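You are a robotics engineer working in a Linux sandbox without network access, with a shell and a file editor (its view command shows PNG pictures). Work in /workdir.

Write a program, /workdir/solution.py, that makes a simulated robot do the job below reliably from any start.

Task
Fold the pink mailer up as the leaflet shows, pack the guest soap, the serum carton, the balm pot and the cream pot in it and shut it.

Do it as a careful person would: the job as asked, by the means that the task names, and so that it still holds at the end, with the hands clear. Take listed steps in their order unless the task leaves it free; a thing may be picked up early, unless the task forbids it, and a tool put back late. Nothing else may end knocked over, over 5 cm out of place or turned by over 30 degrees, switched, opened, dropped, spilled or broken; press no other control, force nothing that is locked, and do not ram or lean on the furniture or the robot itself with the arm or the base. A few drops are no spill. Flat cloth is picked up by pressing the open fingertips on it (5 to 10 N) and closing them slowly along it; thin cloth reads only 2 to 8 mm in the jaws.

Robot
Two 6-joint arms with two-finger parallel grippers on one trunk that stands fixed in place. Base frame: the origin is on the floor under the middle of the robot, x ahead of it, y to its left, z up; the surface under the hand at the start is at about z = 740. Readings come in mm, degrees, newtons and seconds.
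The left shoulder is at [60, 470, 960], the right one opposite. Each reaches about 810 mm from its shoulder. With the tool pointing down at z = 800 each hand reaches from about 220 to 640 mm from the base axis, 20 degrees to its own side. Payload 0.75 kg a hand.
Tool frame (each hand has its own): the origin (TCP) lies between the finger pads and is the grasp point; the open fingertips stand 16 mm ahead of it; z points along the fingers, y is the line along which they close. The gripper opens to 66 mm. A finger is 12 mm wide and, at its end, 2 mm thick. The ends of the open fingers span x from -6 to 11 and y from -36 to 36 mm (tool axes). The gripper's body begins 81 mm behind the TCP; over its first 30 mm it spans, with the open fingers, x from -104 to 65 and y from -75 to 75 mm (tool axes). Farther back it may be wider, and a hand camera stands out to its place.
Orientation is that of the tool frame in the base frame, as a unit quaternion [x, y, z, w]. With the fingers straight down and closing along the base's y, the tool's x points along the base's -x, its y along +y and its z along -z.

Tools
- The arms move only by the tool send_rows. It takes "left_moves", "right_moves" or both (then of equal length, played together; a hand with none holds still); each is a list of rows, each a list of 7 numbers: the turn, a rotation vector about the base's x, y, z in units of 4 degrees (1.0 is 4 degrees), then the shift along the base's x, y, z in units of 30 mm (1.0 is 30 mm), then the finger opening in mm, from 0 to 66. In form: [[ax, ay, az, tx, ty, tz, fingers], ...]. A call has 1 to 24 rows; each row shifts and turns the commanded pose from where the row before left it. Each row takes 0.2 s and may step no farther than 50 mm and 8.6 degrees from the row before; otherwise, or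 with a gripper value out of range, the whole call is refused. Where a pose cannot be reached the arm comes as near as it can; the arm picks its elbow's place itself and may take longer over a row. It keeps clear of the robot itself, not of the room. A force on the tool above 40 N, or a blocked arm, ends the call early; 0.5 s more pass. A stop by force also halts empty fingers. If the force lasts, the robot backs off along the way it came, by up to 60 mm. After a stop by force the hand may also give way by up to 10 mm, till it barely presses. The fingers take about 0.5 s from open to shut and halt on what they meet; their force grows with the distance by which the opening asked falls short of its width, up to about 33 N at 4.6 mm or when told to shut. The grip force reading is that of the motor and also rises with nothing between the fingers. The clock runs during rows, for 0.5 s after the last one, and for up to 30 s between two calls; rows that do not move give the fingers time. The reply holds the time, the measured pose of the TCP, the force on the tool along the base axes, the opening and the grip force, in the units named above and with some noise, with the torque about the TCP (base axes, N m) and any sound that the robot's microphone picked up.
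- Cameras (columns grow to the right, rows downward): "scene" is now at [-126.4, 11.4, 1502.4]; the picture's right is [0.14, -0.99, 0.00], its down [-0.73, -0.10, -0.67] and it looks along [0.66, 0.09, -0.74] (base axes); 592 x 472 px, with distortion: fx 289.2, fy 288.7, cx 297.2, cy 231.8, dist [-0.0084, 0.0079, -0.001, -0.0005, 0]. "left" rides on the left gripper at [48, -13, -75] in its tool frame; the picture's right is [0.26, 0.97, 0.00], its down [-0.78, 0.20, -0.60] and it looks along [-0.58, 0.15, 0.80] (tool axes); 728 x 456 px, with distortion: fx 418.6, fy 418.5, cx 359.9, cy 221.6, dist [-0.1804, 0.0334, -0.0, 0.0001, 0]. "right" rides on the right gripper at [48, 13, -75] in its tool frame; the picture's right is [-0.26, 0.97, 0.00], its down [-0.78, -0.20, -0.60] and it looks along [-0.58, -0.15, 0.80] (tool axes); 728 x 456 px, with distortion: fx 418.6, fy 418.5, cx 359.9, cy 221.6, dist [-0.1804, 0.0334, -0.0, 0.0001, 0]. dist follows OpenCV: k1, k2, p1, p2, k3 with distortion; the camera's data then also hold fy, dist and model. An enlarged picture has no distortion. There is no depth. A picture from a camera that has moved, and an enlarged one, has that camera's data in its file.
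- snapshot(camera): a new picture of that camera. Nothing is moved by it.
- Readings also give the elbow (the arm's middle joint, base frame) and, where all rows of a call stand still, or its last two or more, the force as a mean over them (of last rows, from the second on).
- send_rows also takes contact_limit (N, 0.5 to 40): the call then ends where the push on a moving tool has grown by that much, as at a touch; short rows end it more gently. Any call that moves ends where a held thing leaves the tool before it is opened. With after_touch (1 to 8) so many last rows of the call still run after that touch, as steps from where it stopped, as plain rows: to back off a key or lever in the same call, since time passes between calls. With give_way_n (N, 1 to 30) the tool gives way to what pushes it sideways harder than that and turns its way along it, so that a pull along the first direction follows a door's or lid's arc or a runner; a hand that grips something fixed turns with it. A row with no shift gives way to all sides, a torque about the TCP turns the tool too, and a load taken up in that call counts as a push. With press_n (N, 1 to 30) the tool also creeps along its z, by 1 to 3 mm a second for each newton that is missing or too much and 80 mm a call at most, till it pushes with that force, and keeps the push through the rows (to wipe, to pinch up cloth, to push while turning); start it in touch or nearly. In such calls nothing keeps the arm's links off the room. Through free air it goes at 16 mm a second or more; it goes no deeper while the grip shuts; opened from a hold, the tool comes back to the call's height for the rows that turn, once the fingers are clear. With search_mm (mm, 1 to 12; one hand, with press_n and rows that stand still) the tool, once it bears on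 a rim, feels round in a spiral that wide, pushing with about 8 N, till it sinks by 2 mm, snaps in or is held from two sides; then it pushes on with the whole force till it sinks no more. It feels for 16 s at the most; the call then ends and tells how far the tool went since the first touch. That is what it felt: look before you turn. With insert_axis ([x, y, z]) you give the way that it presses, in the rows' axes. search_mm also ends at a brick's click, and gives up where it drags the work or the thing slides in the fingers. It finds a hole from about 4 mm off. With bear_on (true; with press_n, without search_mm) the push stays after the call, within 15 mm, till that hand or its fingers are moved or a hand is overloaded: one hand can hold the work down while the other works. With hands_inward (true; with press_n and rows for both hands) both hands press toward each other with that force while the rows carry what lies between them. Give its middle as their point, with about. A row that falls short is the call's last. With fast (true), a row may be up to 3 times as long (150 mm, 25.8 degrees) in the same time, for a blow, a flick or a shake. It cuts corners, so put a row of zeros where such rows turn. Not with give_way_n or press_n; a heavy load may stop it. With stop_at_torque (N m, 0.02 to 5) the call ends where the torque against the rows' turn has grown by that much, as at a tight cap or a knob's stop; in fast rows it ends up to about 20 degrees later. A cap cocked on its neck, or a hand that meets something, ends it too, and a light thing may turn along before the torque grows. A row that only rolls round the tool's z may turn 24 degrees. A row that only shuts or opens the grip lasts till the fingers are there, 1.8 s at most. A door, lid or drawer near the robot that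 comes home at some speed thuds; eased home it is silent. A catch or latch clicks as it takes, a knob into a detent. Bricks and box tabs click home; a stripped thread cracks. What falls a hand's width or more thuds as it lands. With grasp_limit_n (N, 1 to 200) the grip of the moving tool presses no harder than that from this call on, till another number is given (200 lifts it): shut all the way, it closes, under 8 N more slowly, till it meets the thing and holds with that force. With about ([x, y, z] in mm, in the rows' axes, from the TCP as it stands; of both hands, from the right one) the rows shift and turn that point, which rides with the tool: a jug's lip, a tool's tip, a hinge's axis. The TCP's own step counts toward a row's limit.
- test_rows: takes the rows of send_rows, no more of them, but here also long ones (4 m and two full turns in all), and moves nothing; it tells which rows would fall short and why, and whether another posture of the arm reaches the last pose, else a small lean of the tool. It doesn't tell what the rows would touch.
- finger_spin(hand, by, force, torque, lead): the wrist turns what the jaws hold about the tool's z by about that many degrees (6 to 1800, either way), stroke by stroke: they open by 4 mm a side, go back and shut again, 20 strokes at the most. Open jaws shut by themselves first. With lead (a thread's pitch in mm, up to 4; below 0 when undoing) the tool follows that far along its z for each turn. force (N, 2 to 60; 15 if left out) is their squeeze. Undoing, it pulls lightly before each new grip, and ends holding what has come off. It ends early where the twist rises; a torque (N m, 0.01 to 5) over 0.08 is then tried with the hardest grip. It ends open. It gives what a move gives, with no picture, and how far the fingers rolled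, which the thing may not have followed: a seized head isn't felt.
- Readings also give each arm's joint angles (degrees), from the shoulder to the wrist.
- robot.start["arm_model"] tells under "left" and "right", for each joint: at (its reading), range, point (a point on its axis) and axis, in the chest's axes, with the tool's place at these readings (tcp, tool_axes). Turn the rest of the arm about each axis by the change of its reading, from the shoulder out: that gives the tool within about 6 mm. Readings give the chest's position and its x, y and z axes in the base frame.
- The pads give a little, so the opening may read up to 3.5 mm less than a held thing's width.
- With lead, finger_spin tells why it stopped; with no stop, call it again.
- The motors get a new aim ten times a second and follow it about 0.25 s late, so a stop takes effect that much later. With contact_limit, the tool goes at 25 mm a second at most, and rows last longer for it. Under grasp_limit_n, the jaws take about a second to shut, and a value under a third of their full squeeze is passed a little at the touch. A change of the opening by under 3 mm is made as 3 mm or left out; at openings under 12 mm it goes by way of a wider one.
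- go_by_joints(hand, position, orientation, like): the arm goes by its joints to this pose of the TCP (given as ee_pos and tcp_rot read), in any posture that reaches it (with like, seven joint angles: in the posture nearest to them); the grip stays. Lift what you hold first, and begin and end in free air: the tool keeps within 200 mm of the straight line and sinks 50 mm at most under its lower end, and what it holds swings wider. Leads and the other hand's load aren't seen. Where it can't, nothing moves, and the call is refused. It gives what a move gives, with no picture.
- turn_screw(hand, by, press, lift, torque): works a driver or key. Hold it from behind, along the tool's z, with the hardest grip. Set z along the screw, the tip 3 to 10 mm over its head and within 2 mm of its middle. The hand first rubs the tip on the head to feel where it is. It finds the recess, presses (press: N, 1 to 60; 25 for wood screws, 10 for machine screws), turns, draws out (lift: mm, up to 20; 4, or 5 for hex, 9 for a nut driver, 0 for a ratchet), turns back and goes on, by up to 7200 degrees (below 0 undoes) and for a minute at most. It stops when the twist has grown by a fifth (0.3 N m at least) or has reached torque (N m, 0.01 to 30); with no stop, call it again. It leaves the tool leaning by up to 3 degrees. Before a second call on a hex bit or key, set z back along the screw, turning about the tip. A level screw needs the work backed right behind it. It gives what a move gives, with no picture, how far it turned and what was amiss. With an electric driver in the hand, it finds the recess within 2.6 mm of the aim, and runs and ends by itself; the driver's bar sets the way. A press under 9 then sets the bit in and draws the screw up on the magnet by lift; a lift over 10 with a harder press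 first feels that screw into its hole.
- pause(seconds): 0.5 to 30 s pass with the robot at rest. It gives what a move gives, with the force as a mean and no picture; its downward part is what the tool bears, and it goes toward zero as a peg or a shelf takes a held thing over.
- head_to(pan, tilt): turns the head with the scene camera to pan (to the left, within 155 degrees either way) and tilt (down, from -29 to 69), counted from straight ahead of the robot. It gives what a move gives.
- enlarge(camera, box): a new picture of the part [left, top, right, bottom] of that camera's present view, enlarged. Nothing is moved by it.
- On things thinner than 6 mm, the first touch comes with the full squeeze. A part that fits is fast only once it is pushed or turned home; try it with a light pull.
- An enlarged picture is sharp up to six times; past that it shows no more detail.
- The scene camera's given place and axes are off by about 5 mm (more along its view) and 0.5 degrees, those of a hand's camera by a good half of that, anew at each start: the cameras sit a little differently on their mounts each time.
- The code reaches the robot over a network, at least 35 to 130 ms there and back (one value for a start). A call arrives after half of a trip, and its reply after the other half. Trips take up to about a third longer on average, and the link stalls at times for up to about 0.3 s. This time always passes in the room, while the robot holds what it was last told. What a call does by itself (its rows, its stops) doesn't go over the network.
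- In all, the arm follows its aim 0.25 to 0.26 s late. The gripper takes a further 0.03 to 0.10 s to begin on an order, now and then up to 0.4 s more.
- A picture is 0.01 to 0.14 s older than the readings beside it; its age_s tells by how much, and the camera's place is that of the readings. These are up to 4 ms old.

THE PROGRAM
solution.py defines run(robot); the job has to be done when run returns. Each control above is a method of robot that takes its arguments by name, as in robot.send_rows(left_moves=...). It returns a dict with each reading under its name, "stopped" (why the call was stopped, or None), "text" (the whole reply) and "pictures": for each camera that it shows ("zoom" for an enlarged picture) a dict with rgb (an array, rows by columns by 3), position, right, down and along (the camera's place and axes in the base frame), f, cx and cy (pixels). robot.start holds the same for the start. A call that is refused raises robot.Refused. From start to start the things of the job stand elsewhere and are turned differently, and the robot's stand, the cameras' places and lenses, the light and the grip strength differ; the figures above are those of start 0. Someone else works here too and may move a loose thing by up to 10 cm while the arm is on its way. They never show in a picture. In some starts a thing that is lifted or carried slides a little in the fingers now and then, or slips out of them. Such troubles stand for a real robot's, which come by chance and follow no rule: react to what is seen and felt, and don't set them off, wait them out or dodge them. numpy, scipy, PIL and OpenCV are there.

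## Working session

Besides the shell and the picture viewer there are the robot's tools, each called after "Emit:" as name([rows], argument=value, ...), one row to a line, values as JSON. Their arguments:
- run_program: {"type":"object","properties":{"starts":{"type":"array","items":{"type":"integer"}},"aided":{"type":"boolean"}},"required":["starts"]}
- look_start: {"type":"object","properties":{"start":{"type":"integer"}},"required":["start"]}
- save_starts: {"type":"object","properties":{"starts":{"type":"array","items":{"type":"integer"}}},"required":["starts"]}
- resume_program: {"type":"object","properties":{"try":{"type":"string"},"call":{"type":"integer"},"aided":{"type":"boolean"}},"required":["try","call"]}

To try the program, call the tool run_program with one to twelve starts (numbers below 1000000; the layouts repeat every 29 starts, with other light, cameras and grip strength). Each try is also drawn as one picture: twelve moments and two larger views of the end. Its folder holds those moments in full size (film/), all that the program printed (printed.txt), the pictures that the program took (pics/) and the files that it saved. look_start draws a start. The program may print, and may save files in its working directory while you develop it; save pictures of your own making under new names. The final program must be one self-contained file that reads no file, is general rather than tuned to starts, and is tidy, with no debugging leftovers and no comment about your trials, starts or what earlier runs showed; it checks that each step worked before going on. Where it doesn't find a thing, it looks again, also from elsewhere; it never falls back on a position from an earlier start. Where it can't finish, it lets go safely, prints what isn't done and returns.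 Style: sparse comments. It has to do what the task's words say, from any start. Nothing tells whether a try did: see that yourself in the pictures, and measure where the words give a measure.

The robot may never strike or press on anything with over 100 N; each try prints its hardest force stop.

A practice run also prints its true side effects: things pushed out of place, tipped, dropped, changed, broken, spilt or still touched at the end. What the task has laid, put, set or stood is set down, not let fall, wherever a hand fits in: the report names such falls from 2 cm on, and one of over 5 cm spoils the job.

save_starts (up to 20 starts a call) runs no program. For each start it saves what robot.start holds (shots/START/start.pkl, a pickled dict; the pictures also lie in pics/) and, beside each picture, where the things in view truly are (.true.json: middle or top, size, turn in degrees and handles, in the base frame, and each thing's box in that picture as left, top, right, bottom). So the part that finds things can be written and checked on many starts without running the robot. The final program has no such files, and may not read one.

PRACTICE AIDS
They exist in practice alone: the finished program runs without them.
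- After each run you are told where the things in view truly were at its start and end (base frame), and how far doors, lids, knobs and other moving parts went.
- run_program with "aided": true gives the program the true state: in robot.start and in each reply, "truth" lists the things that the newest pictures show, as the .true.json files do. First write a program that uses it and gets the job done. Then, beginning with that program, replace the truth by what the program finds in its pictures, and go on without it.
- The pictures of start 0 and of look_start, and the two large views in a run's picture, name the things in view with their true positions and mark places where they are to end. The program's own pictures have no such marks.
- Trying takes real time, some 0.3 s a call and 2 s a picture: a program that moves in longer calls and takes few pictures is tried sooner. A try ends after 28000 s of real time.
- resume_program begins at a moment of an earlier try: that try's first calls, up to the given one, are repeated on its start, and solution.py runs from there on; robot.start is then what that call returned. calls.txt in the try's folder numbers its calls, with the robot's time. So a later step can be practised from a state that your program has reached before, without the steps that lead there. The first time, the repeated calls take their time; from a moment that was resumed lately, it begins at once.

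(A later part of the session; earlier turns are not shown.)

```bash
cd /workdir/dev && ls && wc -l [a-z]_*.py && cat a_geo.py b_motion.py
```

```text
a_geo.py
b_motion.py
c_model.py
cam.py
d_vis.py
data24.py
dry.py
e1.py
e2.py
e3.py
e_cal.py
f_items.py
l.sh
m_job.py
mk.sh
mont.py
n_plan.py
o.sh
off.py
og.py
old
opt.py
plot.py
r.sh
sub.py
t1.py
t2.py
v1.py
v10.py
v11.py
v12.py
v2.py
v3.py
v4.py
v5.py
v6.py
v7.py
v8.py
v9.py
vt.py
z_dev.py
  134 a_geo.py
  184 b_motion.py
   66 c_model.py
  288 d_vis.py
   85 e_cal.py
   67 f_items.py
  562 m_job.py
  146 n_plan.py
   69 z_dev.py
 1601 total
import re

import numpy as np
import cv2
from scipy.optimize import least_squares
from scipy.spatial.transform import Rotation

TABLE = 740.0
SIDE = {'left': 1, 'right': -1}
DOWN = np.array([[-1., 0, 0], [0, 1, 0], [0, 0, -1]])
UP = np.array([0., 0, 1])


class Failed(Exception):
    pass


def vec(*v):
    return np.array(v, float)


def unit(v):
    return np.asarray(v, float) / np.linalg.norm(v)


def sind(a):
    return np.sin(np.radians(a))


def cosd(a):
    return np.cos(np.radians(a))


def atand(y, x):
    return np.degrees(np.arctan2(y, x))


def wrap(a, period=360):
    return (a + period / 2) % period - period / 2


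def rv(v):
    return cv2.Rodrigues(np.radians(np.asarray(v, float)))[0]


def logr(R):
    return np.degrees(Rotation.from_matrix(R).as_rotvec())


def rx(a):
    c, s = cosd(a), sind(a)
    return np.array([[1, 0, 0], [0, c, -s], [0, s, c]])


def ry(a):
    c, s = cosd(a), sind(a)
    return np.array([[c, 0, s], [0, 1, 0], [-s, 0, c]])


def rz(a):
    c, s = cosd(a), sind(a)
    return np.array([[c, -s, 0], [s, c, 0], [0, 0, 1]])


def aim(z, y):
    """Tool axes with the fingers along z, closing as nearly along y as they can."""
    z = unit(z)
    y = unit(np.asarray(y, float) - z * np.dot(y, z))
    return np.stack([np.cross(y, z), y, z], 1)


# ---------------------------------------------------------------- kinematics

LIMITS = np.array([[-175, 175], [-104, 70], [2, 178], [-175, 175], [-105, 126], [-175, 175]], float)
UPPER, FORE, HAND, CRANK = 305.85, 300.0, 199.7, 11.227


def shoulder(side):
    return vec(60, 470 * SIDE[side], 960)


def chain(side, q):
    """TCP, tool axes, and a point and the direction of each joint's axis."""
    S, R1 = shoulder(side), rz(q[0])
    R2 = R1 @ ry(q[1])
    R3 = R2 @ ry(q[2])
    R4 = R3 @ rz(q[3])
    R = R4 @ ry(q[4]) @ rz(q[5])
    E = S + R2 @ vec(59.55, 0, 300)
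    W = E + FORE * R3[:, 2]
    return (W + HAND * R[:, 2], R, np.array([S, S, E, W, W, W]),
            np.array([UP, R1[:, 1], R1[:, 1], R3[:, 2], R4[:, 1], R[:, 2]]))


def fk(side, q):
    return chain(side, q)[:2]


def postures(side, p, R):
    W = p - HAND * R[:, 2] - shoulder(side)
    d = np.linalg.norm(W)
    if not 60 < d < UPPER + FORE - 1:
        return []
    q1 = atand(W[1], W[0])
    lift = np.degrees(np.arccos((UPPER ** 2 + d * d - FORE ** 2) / (2 * UPPER * d)))
    q2 = atand(np.hypot(W[0], W[1]), W[2]) - lift - CRANK
    q3 = np.degrees(np.arccos((d * d - UPPER ** 2 - FORE ** 2) / (2 * UPPER * FORE))) + CRANK
    M = (rz(q1) @ ry(q2 + q3)).T @ R
    q5 = np.degrees(np.arccos(np.clip(M[2, 2], -1, 1)))
    return [vec(q1, q2, q3, atand(s * M[1, 2], s * M[0, 2]), s * q5, atand(s * M[2, 1], -s * M[2, 0]))
            for s in (1, -1)]


def slack(q):
    return np.minimum(q - LIMITS[:, 0], LIMITS[:, 1] - q).min()


def ik(side, p, R, like=None):
    found = postures(side, p, R)
    if not found:
        return None
    if like is None:
        return found[0]
    return min((like + wrap(q - like) for q in found), key=lambda q: np.abs(q - like).sum())


def gravity(side, q):
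    p, R, P, A = chain(side, q)
    S, E, W = P[0], P[2], P[3]
    centres = np.array([S + .68 * (E - S), E + .35 * (W - E), E + .83 * (W - E), W + 45 * R[:, 2],
                        p + R @ vec(-22, 0, -105)])
    carried = np.triu(np.ones((6, 6)))[:, 1:] * vec(.83, .30, .37, .12, .59)
    arm = carried @ centres - carried.sum(1)[:, None] * P
    return 9.81e-3 * (A[:, 1] * arm[:, 0] - A[:, 0] * arm[:, 1])


# ---------------------------------------------------------------- motion

STIFFNESS = vec(1.3, 4.6, 3.96, 1.2, 1.7, 1e3)
PLAY = vec(.29, 0, 0, .08, .09, .3)
PLAY_PER_LOAD = vec(.13, .105, .145, .35, .25, 0)
SAG = vec(0, -.18, -.18, -.7, -.45, 0)


class Pose:
    """A true pose of the TCP, the finger opening and the force that the tool is to exert."""

    def __init__(self, p, R, gap=0.0, force=(0, 0, 0)):
        self.p, self.R, self.gap, self.force = np.array(p, float), R, gap, np.array(force, float)

    def but(self, shift=(0, 0, 0), gap=None, force=None):
        return Pose(self.p + shift, self.R, self.gap if gap is None else gap,
                    self.force if force is None else force)

    def toward(self, other, t):
        return Pose(self.p + t * (other.p - self.p), rv(t * logr(other.R @ self.R.T)) @ self.R,
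                    self.gap + t * (other.gap - self.gap), self.force + t * (other.force - self.force))


class Arm:
    """Turns true poses into rows, allowing for the joints' offsets, sag, play and give."""

    def __init__(self, side, reply):
        self.side = side
        self.offset, self.base, self.mount = np.zeros(6), np.zeros(3), np.zeros(6)
        self.read(reply)
        self.resync()

    def read(self, reply):
        s = self.side
        self.read_pose = (vec(*reply[s + '_ee_pos']), Rotation.from_quat(reply[s + '_tcp_rot']).as_matrix())
        q = np.delete(reply[s + '_joint angles'], 2) * vec(-SIDE[s], 1, 1, -SIDE[s], 1, -SIDE[s])
        fine = ik(s, *self.read_pose, like=q)
        self.q = fine if fine is not None and np.abs(fine - q).max() < 1 else q
        self.gap = reply[s + '_finger_gap']
        self.felt = vec(*reply[s + '_ft_force'])

    def resync(self, command=None):
        self.command = command or self.read_pose
        self.goal = Pose(*self.pose(), gap=float(np.clip(self.gap, 0, 66)))
        self.want, self.target = self.q.copy(), self.q.copy()
        self.way, self.bias = np.zeros(6), np.zeros(6)

    def pose(self, q=None):
        p, R = fk(self.side, (self.q if q is None else q) + self.offset)
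        return p + self.base, R

    def joints(self, goal, like=None):
        q = ik(self.side, goal.p - self.base, goal.R, like)
        if q is None or slack(q - self.offset) < 0:
            raise Failed('the %s arm cannot reach %s' % (self.side, goal.p.round()))
        return q - self.offset

    def miss(self):
        return self.pose()[0] - self.goal.p

    def row(self, goal):
        q = self.joints(goal, self.target + self.offset)
        p, _, P, A = chain(self.side, q + self.offset)
        moved, self.target = q - self.target, q
        weight, push = gravity(self.side, q + self.offset), np.cross(A, p - P) @ goal.force / 1000
        want = self.target + push / STIFFNESS
        strained = want - self.want - moved
        self.way = np.clip(self.way + np.where(np.abs(moved) > .05, moved, moved + strained) / .04, -1, 1)
        self.want = want
        play = PLAY + PLAY_PER_LOAD * np.abs(weight - push)
        p, R = fk(self.side, want + self.bias + SAG * weight + play * self.way)
        shift, turn = p - self.command[0], logr(R @ self.command[1].T)
        part = min(1, 49 / (np.linalg.norm(shift) + 1e-9), 8.5 / (np.linalg.norm(turn) + 1e-9))
        self.command = (self.command[0] + part * shift, rv(part * turn) @ self.command[1])
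        self.goal = goal
        return [*(part * turn / 4), *(part * shift / 30), float(np.clip(goal.gap, 0, 66))]

    def learn(self, gain=.3):
        """The robot's commanded pose drifts; a rest in free air shows where to."""
        (p, R), (p0, R0) = self.read_pose, fk(self.side, self.target + self.bias)
        self.command = (self.command[0] + gain * (p - p0), rv(gain * logr(R @ R0.T)) @ self.command[1])

    def trim(self):
        short = self.target - self.q
        self.bias += short * np.where(short * self.way > 0, .9, .4)
        self.want = self.want - short * (np.abs(short) > .06)


class Body:
    laden = False

    def __init__(self, robot):
        self.robot = robot
        self.reply = robot.start
        self.arms = {s: Arm(s, robot.start) for s in SIDE}

    def call(self, name, **args):
        reply = getattr(self.robot, name)(**args)
        if 'left_ee_pos' in reply:
            self.reply = reply
            for arm in self.arms.values():
                arm.read(reply)
        return reply

    def look(self, camera, box=None):
        if box is None:
            return self.call('snapshot', camera=camera)['pictures'][camera]
        return self.call('enlarge', camera=camera, box=[int(b) for b in box])['pictures']['zoom']

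    def play(self, tracks, **options):
        """Sends dense poses, one to a row."""
        count = max(len(t) for t in tracks.values())
        for first in range(0, count, 24):
            rows, commands = {s: [] for s in tracks}, []
            for i in range(first, min(count, first + 24)):
                for s, t in tracks.items():
                    rows[s].append(self.arms[s].row(t[min(i, len(t) - 1)]))
                commands.append({s: arm.command for s, arm in self.arms.items()})
            while commands:
                reply = self.call('send_rows', **{s + '_moves': r for s, r in rows.items()}, **options)
                trouble = reply['stopped'] or next((l for l in reply['text'].split('\n') if 'out of reach' in l), None)
                if not trouble:
                    break
                row = re.search(r'row (\d+)', trouble)
                done = min(int(row[1]), len(commands)) if row else len(commands)
                if 'held thing' not in trouble or self.laden:
                    for arm in self.arms.values():
                        arm.resync()
                    raise Failed(trouble)
                for s, command in commands[done - 1].items():
                    self.command(s, *command)
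                rows, commands = {s: r[done:] for s, r in rows.items()}, commands[done:]

    def command(self, side, p, R):
        self.call('go_by_joints', hand=side, position=p.tolist(), orientation=Rotation.from_matrix(R).as_quat().tolist())

    def go(self, paths, step=25, turn=6, rest=0, **options):
        """Straight lines through the poses; the hands keep time with each other."""
        if not paths:
            return
        paths = {s: [self.arms[s].goal] + (p if isinstance(p, list) else [p]) for s, p in paths.items()}
        tracks = {s: [] for s in paths}
        for i in range(1, max(len(p) for p in paths.values())):
            legs = {s: (p[min(i - 1, len(p) - 1)], p[min(i, len(p) - 1)]) for s, p in paths.items()}
            n = max(max(1, np.linalg.norm(b.p - a.p) / step, np.linalg.norm(logr(b.R @ a.R.T)) / turn,
                        np.linalg.norm(b.force - a.force) / 5) for a, b in legs.values())
            n = int(np.ceil(n - 1e-6))
            for s, (a, b) in legs.items():
                tracks[s] += [a.toward(b, (k + 1) / n) for k in range(n)]
        self.play({s: t + t[-1:] * rest for s, t in tracks.items()}, **options)

    def swing(self, goals):
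        """Joint by joint through free air."""
        ends = {s: (self.arms[s].target, self.arms[s].joints(g)) for s, g in goals.items()}
        n = 1
        while True:
            tracks = {s: [Pose(*self.arms[s].pose(a + (b - a) * k / n), goals[s].gap) for k in range(n + 1)]
                      for s, (a, b) in ends.items()}
            if all(np.linalg.norm(v.p - u.p) < 36 and np.linalg.norm(logr(v.R @ u.R.T)) < 7.5
                   for t in tracks.values() for u, v in zip(t, t[1:])):
                break
            n += 1 + n // 8
        for s in goals:
            self.arms[s].bias[:] = 0
        self.play({s: t[1:] + t[-1:] for s, t in tracks.items()})
        for s in goals:
            self.arms[s].learn()

    def settle(self, *sides, within=1.1, tries=3):
        """Trims out what the hands still miss in free air."""
        for _ in range(tries):
            off = [self.arms[s] for s in sides if np.linalg.norm(self.arms[s].miss()) > within]
            if not off:
                break
            for arm in off:
                arm.trim()
            self.play({arm.side: [arm.goal] * 2 for arm in off})

    def home(self, side, pose):
        """Goes there by an absolute command, so that the commanded pose is known from now on."""
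        self.command(side, pose.p, pose.R)
        self.arms[side].resync((pose.p, pose.R))
```

```bash
cd /workdir/dev && cat m_job.py
```

```text
# ---------------------------------------------------------------- the job

OTHER = {'left': 'right', 'right': 'left'}
WORK = vec(385, -110, -120)
SQUARE = vec(360, -135, -90)
ACROSS = vec(400, 0, -105)
ROLL = {'left': vec(360, -100, -90), 'right': ACROSS}
PACK = vec(355, -18, -97)
# name: its place in the box and the hand's lean there
SLOTS = {'guest soap': ((43, 5), (-5, -15)), 'serum carton': ((1, 5), (0, -15)),
         'balm pot': ((-42, 26), (5, -25)), 'cream pot': ((-42, -19), (5, -8))}
# what is worked on: the hand that holds the mailer down meanwhile, where, and its axes
GRIPS = {'tuck edge': ('left', -30, -5, tool((-12, -26), 243)), 'front': ('right', -4, 12, tool((30, 14), 200)),
         'back': ('left', -142, -15, tool((-36, -10), 190)), 'right ears': ('left', -30, -3, tool((-28, -13), 90)),
         'left': ('right', 43, 11, tool((5, -22), 100)), 'right': ('left', -34, 11, tool((-10, -23), 74)),
         'left wing': ('right', 20, -2, tool((5, -17), 88))}
ON_RIGHT_SIDE = (125, -5, tool((-8, -8), 62))
CREASE = 280.0
FINGERS = np.array([(u * (5.5 + .325 * d), v * np.interp(d, (0, 16, 36, 51, 66), (2, 7.5, 17, 23, 26)), -d)
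                    for d in range(0, 67, 2) for u in (-1, 1) for v in (-1, 1)])


def natural(side, P):
    """Tool axes for a fingertip at P: upright, or leaning back as far as the reach needs."""
    back = unit((shoulder(side) - P)[:2])
    for lean in range(0, 41, 2):
        R = tool(lean * back, atand(back[1], back[0]))
        if np.linalg.norm(P - (HAND + 16.5) * R[:, 2] - shoulder(side)) < 565:
            return R


def steps(first, last, step):
    return np.linspace(first, last, int(abs(last - first) / step) + 2)[1:]


def kept(angle):
    """The bend that a crease keeps from a fold to this angle."""
    return .58 * (angle - 13)


class Job:
    def __init__(self, body):
        self.body, self.eye, self.grip = body, None, None
        self.place, self.angles, self.fixed = vec(380, -100, -90), dict.fromkeys(FLAPS, 0.0), set()

    def locate(self, *loose, wide=False):
        """Finds the mailer anew; the loose flaps may be well off the angles expected."""
        doubt = {name: 0 if name in self.fixed else 10 if name in loose else 2 if angle else .7
                 for name, angle in self.angles.items()}
        held = any(arm.goal.force[2] < -10 for arm in self.body.arms.values())
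        for turn, span in ((0, 25), (36, 130), (180, 330))[2 * wide:]:
            fit = Fit(self.eye.view(corners(self.place, self.angles), span), self.place, self.angles)
            if turn:
                fit.search(turn, span)
            if wide:
                self.place = fit.x[6:9]
                return self.locate(*loose)
            if fit.follow(doubt, 0 if held else .7):
                break
        else:
            raise Failed('the mailer is not to be seen')
        self.fit, self.place = fit, fit.x[6:9].copy()
        self.angles = {name: angle if abs(angle) > 2.5 or name in loose or self.angles[name] else 0.0
                       for name, angle in zip(FLAPS, fit.x[10:])}

    def tip(self, p, R, gap=0.0, finger=0, force=(0, 0, 0)):
        return tip_pose(self.place, p, R, gap, finger, force)

    def goal(self, side):
        return self.body.arms[side].goal

    def rise(self, *sides, by=60, gap=None):
        """Takes the load off and lifts the hands straight up."""
        free = {s: self.goal(s).but(force=(0, 0, 0)) for s in sides}
        self.body.go({s: [g, g.but((0, 0, by), gap)] for s, g in free.items()})

    def travel(self, poses, height=110):
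        """Takes the hands up, across and to straight above the poses."""
        def raised(p):
            return p.but(max(0, TABLE + height - p.p[2]) * UP, force=0 * UP)
        low = {s: raised(self.goal(s)) for s in poses if self.goal(s).p[2] < TABLE + height - 5}
        if low:
            self.body.go(low)
        self.body.swing({s: raised(p) for s, p in poses.items()})

    def bear(self, poses, force):
        """Brings shut fingertips down on the card and presses with them; tells how much higher they found it."""
        if self.angles['back'] > 40:
            for side, pose in poses.items():
                self.body.go({side: self.outside(side, self.goal(side))})
                self.body.swing({side: self.station(side)})
            self.body.swing({s: self.overhead(p) for s, p in poses.items()})
        else:
            self.travel(poses)
        self.body.go({s: p.but((0, 0, 8)) for s, p in poses.items()}, rest=1)
        self.body.settle(*poses, within=2)
        self.body.go({s: [p, p.but(force=-14 * UP)] for s, p in poses.items()}, step=3, rest=1)
        found = {s: self.body.arms[s].miss()[2] * UP for s in poses}
        self.body.go({s: [p.but(found[s], force=-f * UP) for f in (14, force)] for s, p in poses.items()}, rest=1)
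        return found

    def grip_poses(self, grips, place):
        M, origin = frame(place)
        poses = {}
        for side, (x, y, *axes) in grips.items():
            P = origin + M @ vec(x, y, axes[1] if len(axes) > 1 else CARD)
            R = M @ axes[0] if axes else natural(side, P)
            if R is None or P[0] < 262:
                return None
            poses[side] = Pose(P - 16.5 * R[:, 2], R)
        return poses

    def slide(self, grips, target, force=20):
        self.let_go()
        count = int(max(np.linalg.norm((target - self.place)[:2]) / 10, abs(target - self.place)[2] / 3, 3))
        stages = [self.grip_poses(grips, p) for p in np.linspace(self.place, target, count + 1)]
        found = self.bear(stages[0], force)
        paths = {}
        for s in grips:
            track = [step[s].but(found[s]) for step in stages]
            paths[s] = [b.but(force=.4 * force * unit(b.p - a.p) - force * UP) for a, b in zip(track, track[1:])]
            paths[s] += [paths[s][-1], track[-1].but(force=-force * UP)]
        self.body.go(paths)
        self.place = target.copy()
        self.withdraw(*grips)
        self.locate()

    def arrange(self, target, within):
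        """Slides the flat blank to where both hands can work on it."""
        both = {'left': (-130, -15), 'right': (125, 20)}
        for _ in range(5):
            if not self.away_from(target, within):
                return
            off = target - self.place
            shift = vec(off[0], off[1] - 10, 0)
            part = next((t for t in np.linspace(0, 1, 6) if self.grip_poses(both, self.place + t * shift)), 1)
            if part > 0:
                self.slide({'right': (45, 25)}, self.place + min(1, part + .2) * shift)
            else:
                self.slide(both, target)
        raise Failed('the blank does not slide into place')

    def on(self, panel, x, y, off=0.0, **angles):
        """A point of a panel, off its middle plane toward the inside, and the panel's axes."""
        R, t = fold({**self.angles, **{k.replace('_', ' '): v for k, v in angles.items()}})[panel]
        return R @ vec(x, y, CARD / 2 + off) + t, R

    def hold(self, work):
        """Has the mailer held down as this work needs it."""
        side, x, y, R = GRIPS[work]
        if self.grip != (side, work):
            self.let_go()
            found = self.bear({side: self.tip((x, y, CARD), R)}, 21)
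            note('   found', found[side][2].round(1))
            self.grip = side, work
            self.locate()

    def clamp(self, side):
        """Holds the box by its front wall."""
        if self.grip != (side, 'wall'):
            self.let_go()
            k, body = SIDE[side], self.body
            pose = self.tip((-k * 43, -56.5, 42), tool((-k * 33, 0), 90 + k * 90), 30)
            self.enter(side, pose.but(-55 * pose.R[:, 2]))
            body.settle(side)
            body.go({side: pose}, step=12, rest=1)
            body.play({side: [pose.but(gap=0)] * 5})
            body.go({side: pose.but(gap=0, force=-11 * UP)}, rest=1)
            self.grip = side, 'wall'
            self.locate()

    def shift(self, side, target):
        """Slides the box by its front wall."""
        self.clamp(side)
        held, (M, origin) = self.goal(side), frame(self.place)
        moved = frame(target)[0] @ M.T
        there = Pose(frame(target)[1] + moved @ (held.p - origin), moved @ held.R, 0, held.force)
        self.body.go({side: [held.but(force=-3 * UP), there.but(force=-3 * UP), there]}, step=10, turn=3, rest=1)
        self.place = target.copy()
        self.locate()

    def let_go(self):
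        if self.grip:
            (side, work), self.grip = self.grip, None
            if work == 'wall':
                free = self.goal(side).but(force=0 * UP)
                self.body.go({side: [free] + [free.but(gap=30)] * 3 + [free.but(-45 * free.R[:, 2], 30)]})
            self.withdraw(side)

    def station(self, side):
        return self.tip((-SIDE[side] * 205, -45, 115), tool((-SIDE[side] * 6, -10), 90 + SIDE[side] * 25))

    def overhead(self, pose):
        """The pose lifted to above the front wall, well clear of the lid."""
        M, origin = frame(self.place)
        x, y, z = (pose.p - origin) @ M
        return pose.but(M @ vec(0, min(-45 - y, 0), max(122 - z, 36)), force=0 * UP)

    def withdraw(self, *sides):
        """Takes hands up from the mailer and along the front wall to their own sides."""
        free = {s: self.goal(s).but(force=0 * UP) for s in sides}
        self.body.go({s: [p, p.but(frame(self.place)[0] @ vec(0, -10, 35)), self.overhead(p)] for s, p in free.items()})
        self.body.swing({s: self.station(s) for s in sides})

    def brace(self, side, force):
        """The holding hand's pose, pushing back against a force of the other hand."""
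        held = self.goal(side)
        return held.but(force=held.force[2] * UP - .6 * force * vec(1, 1, 0))

    def lifter(self, panel, along, camera, lean=(0, 0), skew=0.0):
        """A maker of poses for the open finger that works from outside on a wall, by angle and distance from its crease."""
        out = vec(*PANELS[panel][2], 0)
        axis = np.abs(np.cross(UP, out))
        hinge = vec(*PANELS[panel][1], CARD / 2) + along * axis

        def at(angle, r, tilt, push=0, lift=0, down=0, deep=0, gap=62, finger=1):
            R = rv(tilt * np.cross(UP, out)) @ tool(lean, camera)
            way, inward = cosd(angle) * out + sind(angle) * UP, cosd(angle) * UP - sind(angle) * out
            return self.tip(hinge + r * way - CARD / 2 * inward + deep * R[:, 2], R, gap,
                            finger * np.sign(R[:, 1] @ out), lift * inward - push * unit(way + skew * axis) - down * UP)
        return at

    def flick(self, side, at, r, push, lift, angles):
        """Sets a fingertip against a flat edge and lifts it by friction, far enough for the crease to keep a bend."""
        body, other = self.body, OTHER[side]
        self.travel({side: at(0, r + 4, 4)})
        body.go({side: at(0, r + 4, 4, deep=-7)}, rest=1)
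        body.settle(side)
        body.go({side: [at(0, r + 4, 4), at(0, r + 4, 4, down=2), at(0, r - 1, 4, 2, down=3)]}, step=3)
        last = at(0, r - 1, 4, push, down=3)
        body.go({side: last, other: self.brace(other, last.force)}, rest=1)
        off = body.arms[side].miss() * vec(1, 1, 0)
        self.watch('hooked')
        body.play({side: [at(a, r - 1, 4 + a / 4, push * min(1, 32 / a), min(a / 15, 1) * lift).but(off) for a in angles]})
        top = angles[-1]
        body.go({side: [at(top, r + 3, 4 + top / 4), at(top, r + 12, 4 + top / 4, deep=-40)],
                 other: self.brace(other, 0 * UP)})

    def sweep(self, side, arc, firm=0):
        """Follows an arc while the other hand holds against it; pushes on with up to firm newtons till its end is reached."""
        body, other = self.body, OTHER[side]
        body.play({side: arc + arc[-1:], other: [self.brace(other, p.force) for p in arc]})
        for _ in range(3):
            last = self.goal(side)
            spare = firm - np.linalg.norm(last.force)
            if spare < 1 or -body.arms[side].miss() @ unit(last.force) < 1:
                break
            more = min(-body.arms[side].miss() @ unit(last.force), 6, spare)
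            body.go({side: last.but(force=last.force + more * unit(last.force))}, rest=1)

    def scoop(self, side, at, edge, start, top, tilt, deep, gap, step):
        """Gets the finger under a raised edge; gives the poses that take the panel on to top degrees."""
        below = min(deep, (edge * sind(start) - 1) / cosd(tilt(start)))
        before = at(start, edge + 10, tilt(start), deep=below - 3, gap=gap)
        self.travel({side: before})
        self.body.go({side: before}, rest=1)
        self.body.settle(side, within=2)

        def pose(a, load):
            lift = np.clip(load, 0, 1) * CREASE / (edge - deep / 2)
            if a + tilt(a) < 90:
                return at(a, edge, tilt(a), lift=lift, deep=min(deep, below + edge * sind(a - start) / 2), gap=gap)
            return at(a, edge - deep, tilt(a), lift=lift, gap=gap)

        self.body.go({side: pose(start, 0)}, step=6)
        return [pose(a, (a - start) / 12) for a in steps(start, top, step)]

    def fold_front(self, top):
        at = self.lifter('front', -36, 0)
        self.sweep('left', self.scoop('left', at, 57.8, self.angles['front'], top, lambda a: 25, 18, 32, 8), 24)
        rest = kept(top) - 8
        self.sweep('left', [at(a, 40, 25, lift=min(7, (a - rest) / 6), gap=32) for a in steps(top, rest, 12)])
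        self.withdraw('left')

    def fold_back(self, top):
        """Takes the wall over by the tuck, then slides down the lid and presses on the wall itself."""
        start = self.angles['back'] + .7 * self.angles['lid']
        self.sweep('right', self.scoop('right', self.lifter('back', -10, 0, (24, 0)), 219, start, 130,
                                       lambda a: np.interp(a, (0, 40, 100, 130), (16, 30, 35, 55)), 24, 50, 6))
        self.watch('130')
        slide = []
        for r in steps(195, 48, 14):
            at = self.lifter('back', np.interp(r, (48, 195), (-45, -10)), 0, (np.interp(r, (48, 195), (8, 24)), 0))
            slide.append(at(130, r, np.interp(r, (48, 160), (22, 55)), lift=CREASE / r,
                            gap=np.interp(r, (110, 170), (0, 50))))
        self.sweep('right', slide)
        self.watch('slid')
        self.sweep('right', [at(a, 48, 22, lift=np.interp(a, (138, 160), (6, 14)), gap=0) for a in steps(130, top, 5)], 26)
        self.watch('top')
        self.sweep('right', [at(a, 48, np.interp(a, (80, 130), (38, 22)), lift=np.interp(a, (85, 140), (0, 6)),
                                gap=np.interp(a, (100, 150), (50, 0)), finger=-1)
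                             for a in steps(top, 80, 8)])
        self.body.go({'right': [self.goal('right').but(frame(self.place)[0] @ vec(*v)) for v in ((45, 30, 15), (290, 30, 45))]})

    def against(self, panel, x, y, R, force, gap=0.0, finger=0, **angles):
        """The pose of a finger (0: both, shut), with its tip over x, y of a panel, that pushes on its outside."""
        P, A = self.on(panel, x, y, -CARD / 2, **angles)
        outline = np.array(PANELS[panel][3], np.float32)
        hull = FINGERS.copy()
        hull[hull[:, 1] * finger < 0, 1] = 0
        ahead = max(w for u, v, w in hull @ R.T @ A if cv2.pointPolygonTest(outline, (x + u, y + v), False) >= 0)
        return self.tip(P - ahead * A[:, 2], R, gap, finger, force * A[:, 2])

    def fold_ear(self, side, wall, top):
        name, k, start = '%s %s ear' % (side, wall), SIDE[side], self.angles['%s %s ear' % (side, wall)]
        outward = frame(self.place)[0] @ vec(-k, 0, 0)

        def pose(a, load):
            t, load = np.clip((a - 20) / 140, 0, 1), np.clip(load, 0, 1)
            if wall == 'front':
                r, y, R = 33, -96, tool((-k * 10, 10 * t - 4), 90 + k * (20 + 25 * t))
            else:
                r, y, R = 46 - 3 * t, 92, tool((-k * 53, -13 - 4 * k - 8 * t), 90 + k * (26 + 10 * t))
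            give = {wall: self.angles[wall] + 5 * load * cosd(a)}
            return self.against(name, -k * (90 + r), y, R, load * 90 / r, **give, **{name: a})

        self.enter(side, pose(start - 18, 0), (15, -5, 50) if wall == 'front' else (45, 20, 25))
        self.sweep(side, [pose(a, (a - start) / 15) for a in steps(start - 18, top, 11)], 12)
        self.watch('top')
        self.sweep(side, [pose(a, (a - 85) / 50) for a in steps(top, 72, 14)])
        self.body.go({side: self.goal(side).but(50 * outward + 30 * UP)})

    def stand(self, wall, angle):
        """Pushes a wall that its ears have laid back up again, with the right hand."""
        if wall == 'front':
            panel, x, y, R, top, force = wall, 68, -98, tool((10, 6), 305), angle + 6, 2
        else:
            panel, x, y, R, top, force = 'right wing', 112, 172, tool((14, 24), 290), angle + 8, 1
        arc = [self.against(panel, x, y, R, force * np.clip((a - 60) / 30, 0, 1), **{wall: a})
               for a in steps(self.angles[wall] - 16, top, 7)]
        self.enter('right', arc[0], (10, -5, 55) if wall == 'front' else (50, 0, 20))
        self.sweep('right', arc)
        self.watch('top')
        self.sweep('right', [p.but(force=0 * UP) for p in arc[-2:0:-1]])
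        self.body.go({'right': self.goal('right').but(frame(self.place)[0] @ vec(70, 0, 10))})

    def lay_back(self, angle):
        """Leans the back wall outward by the left wing: from an upright wall an ear would scrape on the side."""
        before, after = (self.tip(self.on('left wing', -112, 172, 5, back=a)[0], tool((-53, -17), 116))
                         for a in (self.angles['back'] + 10, angle - 4))
        self.enter('left', before, (50, -5, 0))
        self.body.go({'left': [after, after, before, self.outside('left', before)]}, step=15)

    def outside(self, side, pose):
        """The pose shifted to beyond the hand's own end of the mailer, where it can turn clear of the lid."""
        M, origin = frame(self.place)
        x, y, z = (pose.p - origin) @ M
        return Pose(origin + M @ vec(-SIDE[side] * max(235 if y > -30 else 200, abs(x)), np.clip(y, -50, 90), max(z, 90)), pose.R, pose.gap)

    def enter(self, side, pose, way=(50, 0, 20)):
        """Comes in from outside, at last along this way (outward, backward, upward from the pose)."""
        self.body.go({side: self.outside(side, self.goal(side))})
        self.body.swing({side: self.outside(side, pose)})
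        self.body.go({side: [pose.but(frame(self.place)[0] @ (way * vec(-SIDE[side], 1, 1))), pose]}, rest=1)

    def raise_side(self, side):
        name = side + ' outer'

        def at(a, *args, **more):
            return self.lifter(name, 0, 90, (0, np.interp(a, (45, 100), (-1, -10))))(a, *args, **more)
        tip = self.on(side + ' inner', -SIDE[side] * 214.4, 0)[0]
        start = atand(tip[2] - CARD / 2, abs(tip[0]) - 93.3)
        self.sweep(side, self.scoop(side, at, 117, start, 108, lambda a: 20, 18, 50, 7))
        self.watch('pass1')
        self.sweep(side, [at(a, 104, 20, lift=np.clip((a - 55) / 25, 0, 2), gap=50) for a in steps(108, 45, 10)])
        self.body.go({side: self.goal(side).but(70 * UP)})

    def roll_side(self, side):
        """The inner finger takes the inner wall over and down, the outer one backs the outer wall."""
        k = SIDE[side]

        def pose(p, tilt, gap, force, lean=-12):
            R = tool((-k * tilt, lean), 90 + k * (lean + 12))
            return self.tip((-k * p[0], 0, p[1]), R, gap, np.sign(k * R[0, 1]), (-k * force[0], 0, force[1]))

        def rising(a, load):
            out, up = vec(cosd(22), -sind(22)), vec(sind(22), cosd(22))
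            edge = vec(93.3, CARD / 2) + 120 * vec(cosd(a), sind(a))
            return pose(edge - 25 * up + 13 * out, 22, 62, np.clip(load, 0, 1) * 1.6 * vec(-sind(a), cosd(a)),
                        np.interp(a, (55, 104), (-2, -12)))

        def rolling(a):
            top = min(a - 25, 90)
            p = vec(93, 59.5) + 6.8 * vec(-sind(top), cosd(top)) + 35 * vec(-sind(a), cosd(a)) + 2 * vec(cosd(a), sind(a))
            tilt = np.interp(a, (80, 140), (22, 0))
            gap = min(62, (95.5 + np.interp(a, (100, 135), (20, 0)) - p[0]) / cosd(tilt))
            return pose(p, tilt, gap, (np.interp(a, (30, 90, 120), (-4, -1, -2)), np.interp(a, (30, 90, 130), (-2.5, -5, -6))))

        start = self.angles[side + ' outer'] + 6
        self.travel({side: rising(start - 14, 0)})
        self.body.go({side: rising(start - 14, 0)}, rest=1)
        self.sweep(side, [rising(a, (a - start) / 12) for a in steps(start - 14, 104, 7)] + [rolling(a) for a in steps(40, 150, 8)])
        self.watch('rolled')

    def lock_side(self, side):
        """Pinches the wall shut at its foot, so that the tabs ride over the base, and rocks them into their slots."""
        k, body = SIDE[side], self.body

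        def astride(depth, rock, gap, width, down=0):
            way, across = vec(-k * sind(rock), 0, -cosd(rock)), vec(k * cosd(rock), 0, -sind(rock))
            return self.tip(vec(-k * 95.2, 0, 59.5) + depth * way + width / 2 * across, tool((k * rock, -12), 90), gap,
                            force=-down * UP)

        body.go({side: [astride(51, 0, 31, 31, 3), astride(51, 0, 31, 10, 2)], OTHER[side]: self.brace(OTHER[side], 0 * UP)},
                step=4, rest=1)
        body.play({side: [astride(51, 0, 0, 10, 2)] * 6})
        self.watch('shut')
        body.go({side: [astride(50, a, 0, (9 + 50 * sind(a)) / cosd(a), 8) for a in (4, 8, 12)]}, turn=2, rest=1)
        self.watch('rocked')
        body.play({side: [astride(50, 12, 34, 20)] * 3})
        self.watch('open')
        body.go({side: [astride(45, 0, 34, 10), astride(-25, 0, 34, 10)]})
        self.watch('up')
        body.go({side: astride(-25, 0, 0, 10)}, rest=1)
        top = self.tip((-k * 88.5, 0, 61), tool((-k * 16, -14), 90 + k * 45))
        body.go({side: top.but(12 * UP)}, rest=1)
        body.settle(side, within=1.5)
        body.go({side: [top, top.but(force=frame(self.place)[0] @ vec(k * 2, 0, -24))]}, step=4, rest=2)
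        self.watch('pressed')
        self.withdraw(side)

    def fold_wing(self, side):
        """The front finger takes the wing round; pinched flat on the lid, it then stays square to it."""
        name, k, body = side + ' wing', SIDE[side], self.body
        M = frame(self.place)[0]
        R = tool((-k * 45, 0), 90 + k * 90)
        front, lid = -np.sign(R[1, 1]), self.on('lid', 0, 168)[0][1]

        def pose(a, load):
            r, load = np.interp(a, (90, 130), (41, 36)), np.clip(load, 0, 1)
            gap = np.clip(r * sind(a) + np.interp(a, (0, 90, 110, 150), (14, 26, 26, 5)), 0, 64)
            give = {'lid': self.angles['lid'] + 11 * load * max(0, cosd(a))}
            return self.against(name, -k * (82.3 + r), 168, R, load * 4.5, gap, front, **give, **{name: a})

        start = self.angles[name]
        first = pose(start - 20, 0)
        self.enter(side, first)
        self.sweep(side, [pose(a, (a - start) / 15) for a in steps(start - 20, 150, 10)])
        self.watch('round')
        flat = self.tip((-k * 48, lid - 1.5, 112), R, self.goal(side).gap)
        body.go({side: flat}, step=4)
        body.play({side: [flat.but(gap=0)] * 8})
        self.watch('flat')
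        self.sweep(side, [pose(a, (a - 100) / 50) for a in steps(160, 70, 12)])
        body.go({side: self.goal(side).but(M @ vec(-k * 70, 0, 20))})

    def back_up(self):
        """Sets the right hand's fingertips behind the back wall, so that the box cannot slide away."""
        M = frame(self.place)[0]
        stop = self.against('back', 15, 94, tool((50, 35), 114), 0)
        self.body.go({'right': self.goal('right').but(M @ vec(max(0, 215 - ((self.goal('right').p - stop.p) @ M)[0]), 0, 40))})
        self.body.swing({'right': stop.but(M @ vec(170, 12, 40))})
        self.body.go({'right': [stop.but(M @ vec(40, 12, 5)), stop.but(M @ vec(0, 8, 0))]}, rest=1)
        self.body.settle('right', within=1.5)
        self.body.go({'right': stop}, step=3)

    def crease_tuck(self, top):
        """Takes the tuck by its corner and turns it forward."""
        body = self.body

        def pose(a, gap, back=0):
            P, A = self.on('tuck', -50, 250, tuck=a)
            way = sind(18) * A[:, 0] - cosd(18) * A[:, 1]
            return self.tip(P - back * way, aim(way, -A[:, 2]), gap)

        start = self.angles['tuck']
        body.go({'left': self.goal('left').but(max(0, TABLE + 230 - self.goal('left').p[2]) * UP)})
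        body.swing({'left': pose(start, 44, 45)})
        body.go({'left': pose(start, 44)}, rest=1)
        body.play({'left': [pose(start, 0)] * 6})
        self.watch('held')
        load = frame(self.place)[0] @ vec(0, 2.5, -3)
        self.sweep('left', [pose(a, 0).but(force=min(1, (a - start) / 13) * load) for a in steps(start, top, 4)])
        self.watch('turned')
        self.sweep('left', [pose(a, 0) for a in steps(top, kept(top), 6)])
        body.play({'left': [pose(kept(top), 30)] * 2})
        body.go({'left': pose(kept(top), 30, 45)})

    def close_lid(self):
        """The lower finger steers the tuck in behind the front wall while the upper one brings the lid down."""
        body, M = self.body, frame(self.place)[0]

        def axes(tilt):
            return rx(tilt) @ tool((np.interp(tilt, (-12, 40), (-32, -10)), 0), 180)

        def steering(tuck, tilt, load):
            R = axes(tilt)
            p = self.against('tuck', 0, 260, R, 0, 50, -np.sign(R[:, 1] @ rx(tilt)[:, 1]), tuck=tuck)
            return p.but(force=-6 * np.clip(load, 0, 1) * UP)

        def corner(lid, tilt, load, gap=None):
            R, across = axes(tilt), rx(tilt)[:, 1]
            (T, A), (P, B) = self.on('tuck', 0, 258, -CARD / 2, lid=lid, tuck=116), self.on('lid', 0, 200, -CARD / 2, lid=lid)
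            gap = gap or (P - T) @ B[:, 2] / (across @ B[:, 2])
            return self.tip(T, R, gap, -np.sign(R[:, 1] @ across), 6 * A[:, 2] + 4.5 * np.clip(load, 0, 1) * B[:, 2])

        def pressing(lid, y, tilt, gap, force):
            R = axes(tilt)
            P, A = self.on('lid', 0, y, -CARD / 2, lid=lid)
            return self.tip(P, R, gap, np.sign(R[1, 1]), force * A[:, 2])

        lid, tuck = self.angles['lid'], self.angles['tuck']
        first = steering(tuck - 20, 55, 0)
        body.go({'left': [first.but(M @ vec(0, -30, 25)), first]}, rest=1)
        self.sweep('left', [steering(a, 55, (a - tuck) / 12) for a in steps(tuck - 20, 114, 7)]
                   + [corner(lid, t, 0, 50) for t in steps(55, -12, 5)])
        self.watch('steered')
        self.sweep('left', [corner(a, np.interp(a, (0, 22, 70), (-12, -6, 35)), (a - lid) / 12) for a in steps(lid, 45, 4)])
        self.watch('half')
        self.sweep('left', [corner(a, np.interp(a, (0, 22, 70), (-12, -6, 35)), 1) for a in steps(45, 69, 4)])
        self.watch('in')
        body.go({'left': [pressing(70, 189, 35, 40, 4), pressing(72, 192, 18, 62, 5)], 'right': self.brace('right', 0 * UP)}, turn=4)
        self.watch('over')
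        body.go({'left': [pressing(80, 205, 14, 62, 8), pressing(90, 213, 10, 62, 10), pressing(90, 213, 10, 62, 22)]}, step=4, rest=2)
        self.watch('down')
        self.rise('left')

    def grasp_axes(self, name, P, turn):
        """The tool axes for taking a thing that leave the arm the most room."""
        length, width, _, _, lean = ITEMS[name]

        def room(R):
            q, B = ik('left', P - 23 * R[:, 2], R), P + (HAND_POINTS - 23 * UP) @ R.T
            if q is None or abs(q[4]) < 12:
                return -99
            plate = np.maximum(B[:, 0] - 170, B[:, 2] - 850).min()
            column = np.linalg.norm((B - shoulder('left'))[:, :2], axis=1).min() - 95
            return min(slack(q), abs(q[4]), plate, column, 30) - .05 * (B[:, 0].max() - P[0])

        turns = turn + 90 + (np.arange(0, 360, 180) if length > width else np.arange(0, 360, 15))
        return max((rz(a) @ tool((0, lean[1]), 90) for a in turns), key=room)

    def pack(self, name):
        body, arm = self.body, self.body.arms['left']
        length, width, height, slot, lean = ITEMS[name]
        M, origin = frame(self.place)
        inside = M @ tool(lean, 90)
        via = Pose(vec(320, 250, 870), inside, 66)
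        P, turn = self.find(name)
        R = self.grasp_axes(name, P, turn)
        grasp = Pose(P + 12 * UP - 10 * R[:, 2], R, min(66, width + 26))
        body.go({'left': via})
        body.swing({'left': grasp.but(90 * UP)})
        body.go({'left': grasp.but(30 * UP)}, rest=1)
        body.settle('left')
        body.go({'left': grasp}, step=10, rest=1)
        body.play({'left': [grasp.but(gap=0)]}, grasp_limit_n=8)
        note(name, 'gap', arm.gap, body.reply['left_grip_force'], arm.miss())
        body.go({'left': grasp.but(90 * UP, 0)}, step=15)
        body.swing({'left': via.but(gap=0)})
        down = Pose(origin + M @ vec(*slot, CARD + 12) - 10 * inside[:, 2], inside)
        station = Pose(origin + M @ vec(-150, -45, 125), inside)
        above = down.but(-95 * inside[:, 2])
        body.go({'left': [station, above, down.but(-30 * inside[:, 2])]}, rest=1)
        body.settle('left')
        body.go({'left': [down.but(10 * UP), down.but(force=-2 * UP)]}, step=6, rest=1)
        note(name, 'gap', arm.gap, body.reply['left_grip_force'], arm.miss() @ M)
        loose = arm.gap + 6
        body.play({'left': [down.but(gap=loose)] * 2})
        body.go({'left': [above.but(gap=loose), station.but(gap=loose)]}, step=15)
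```

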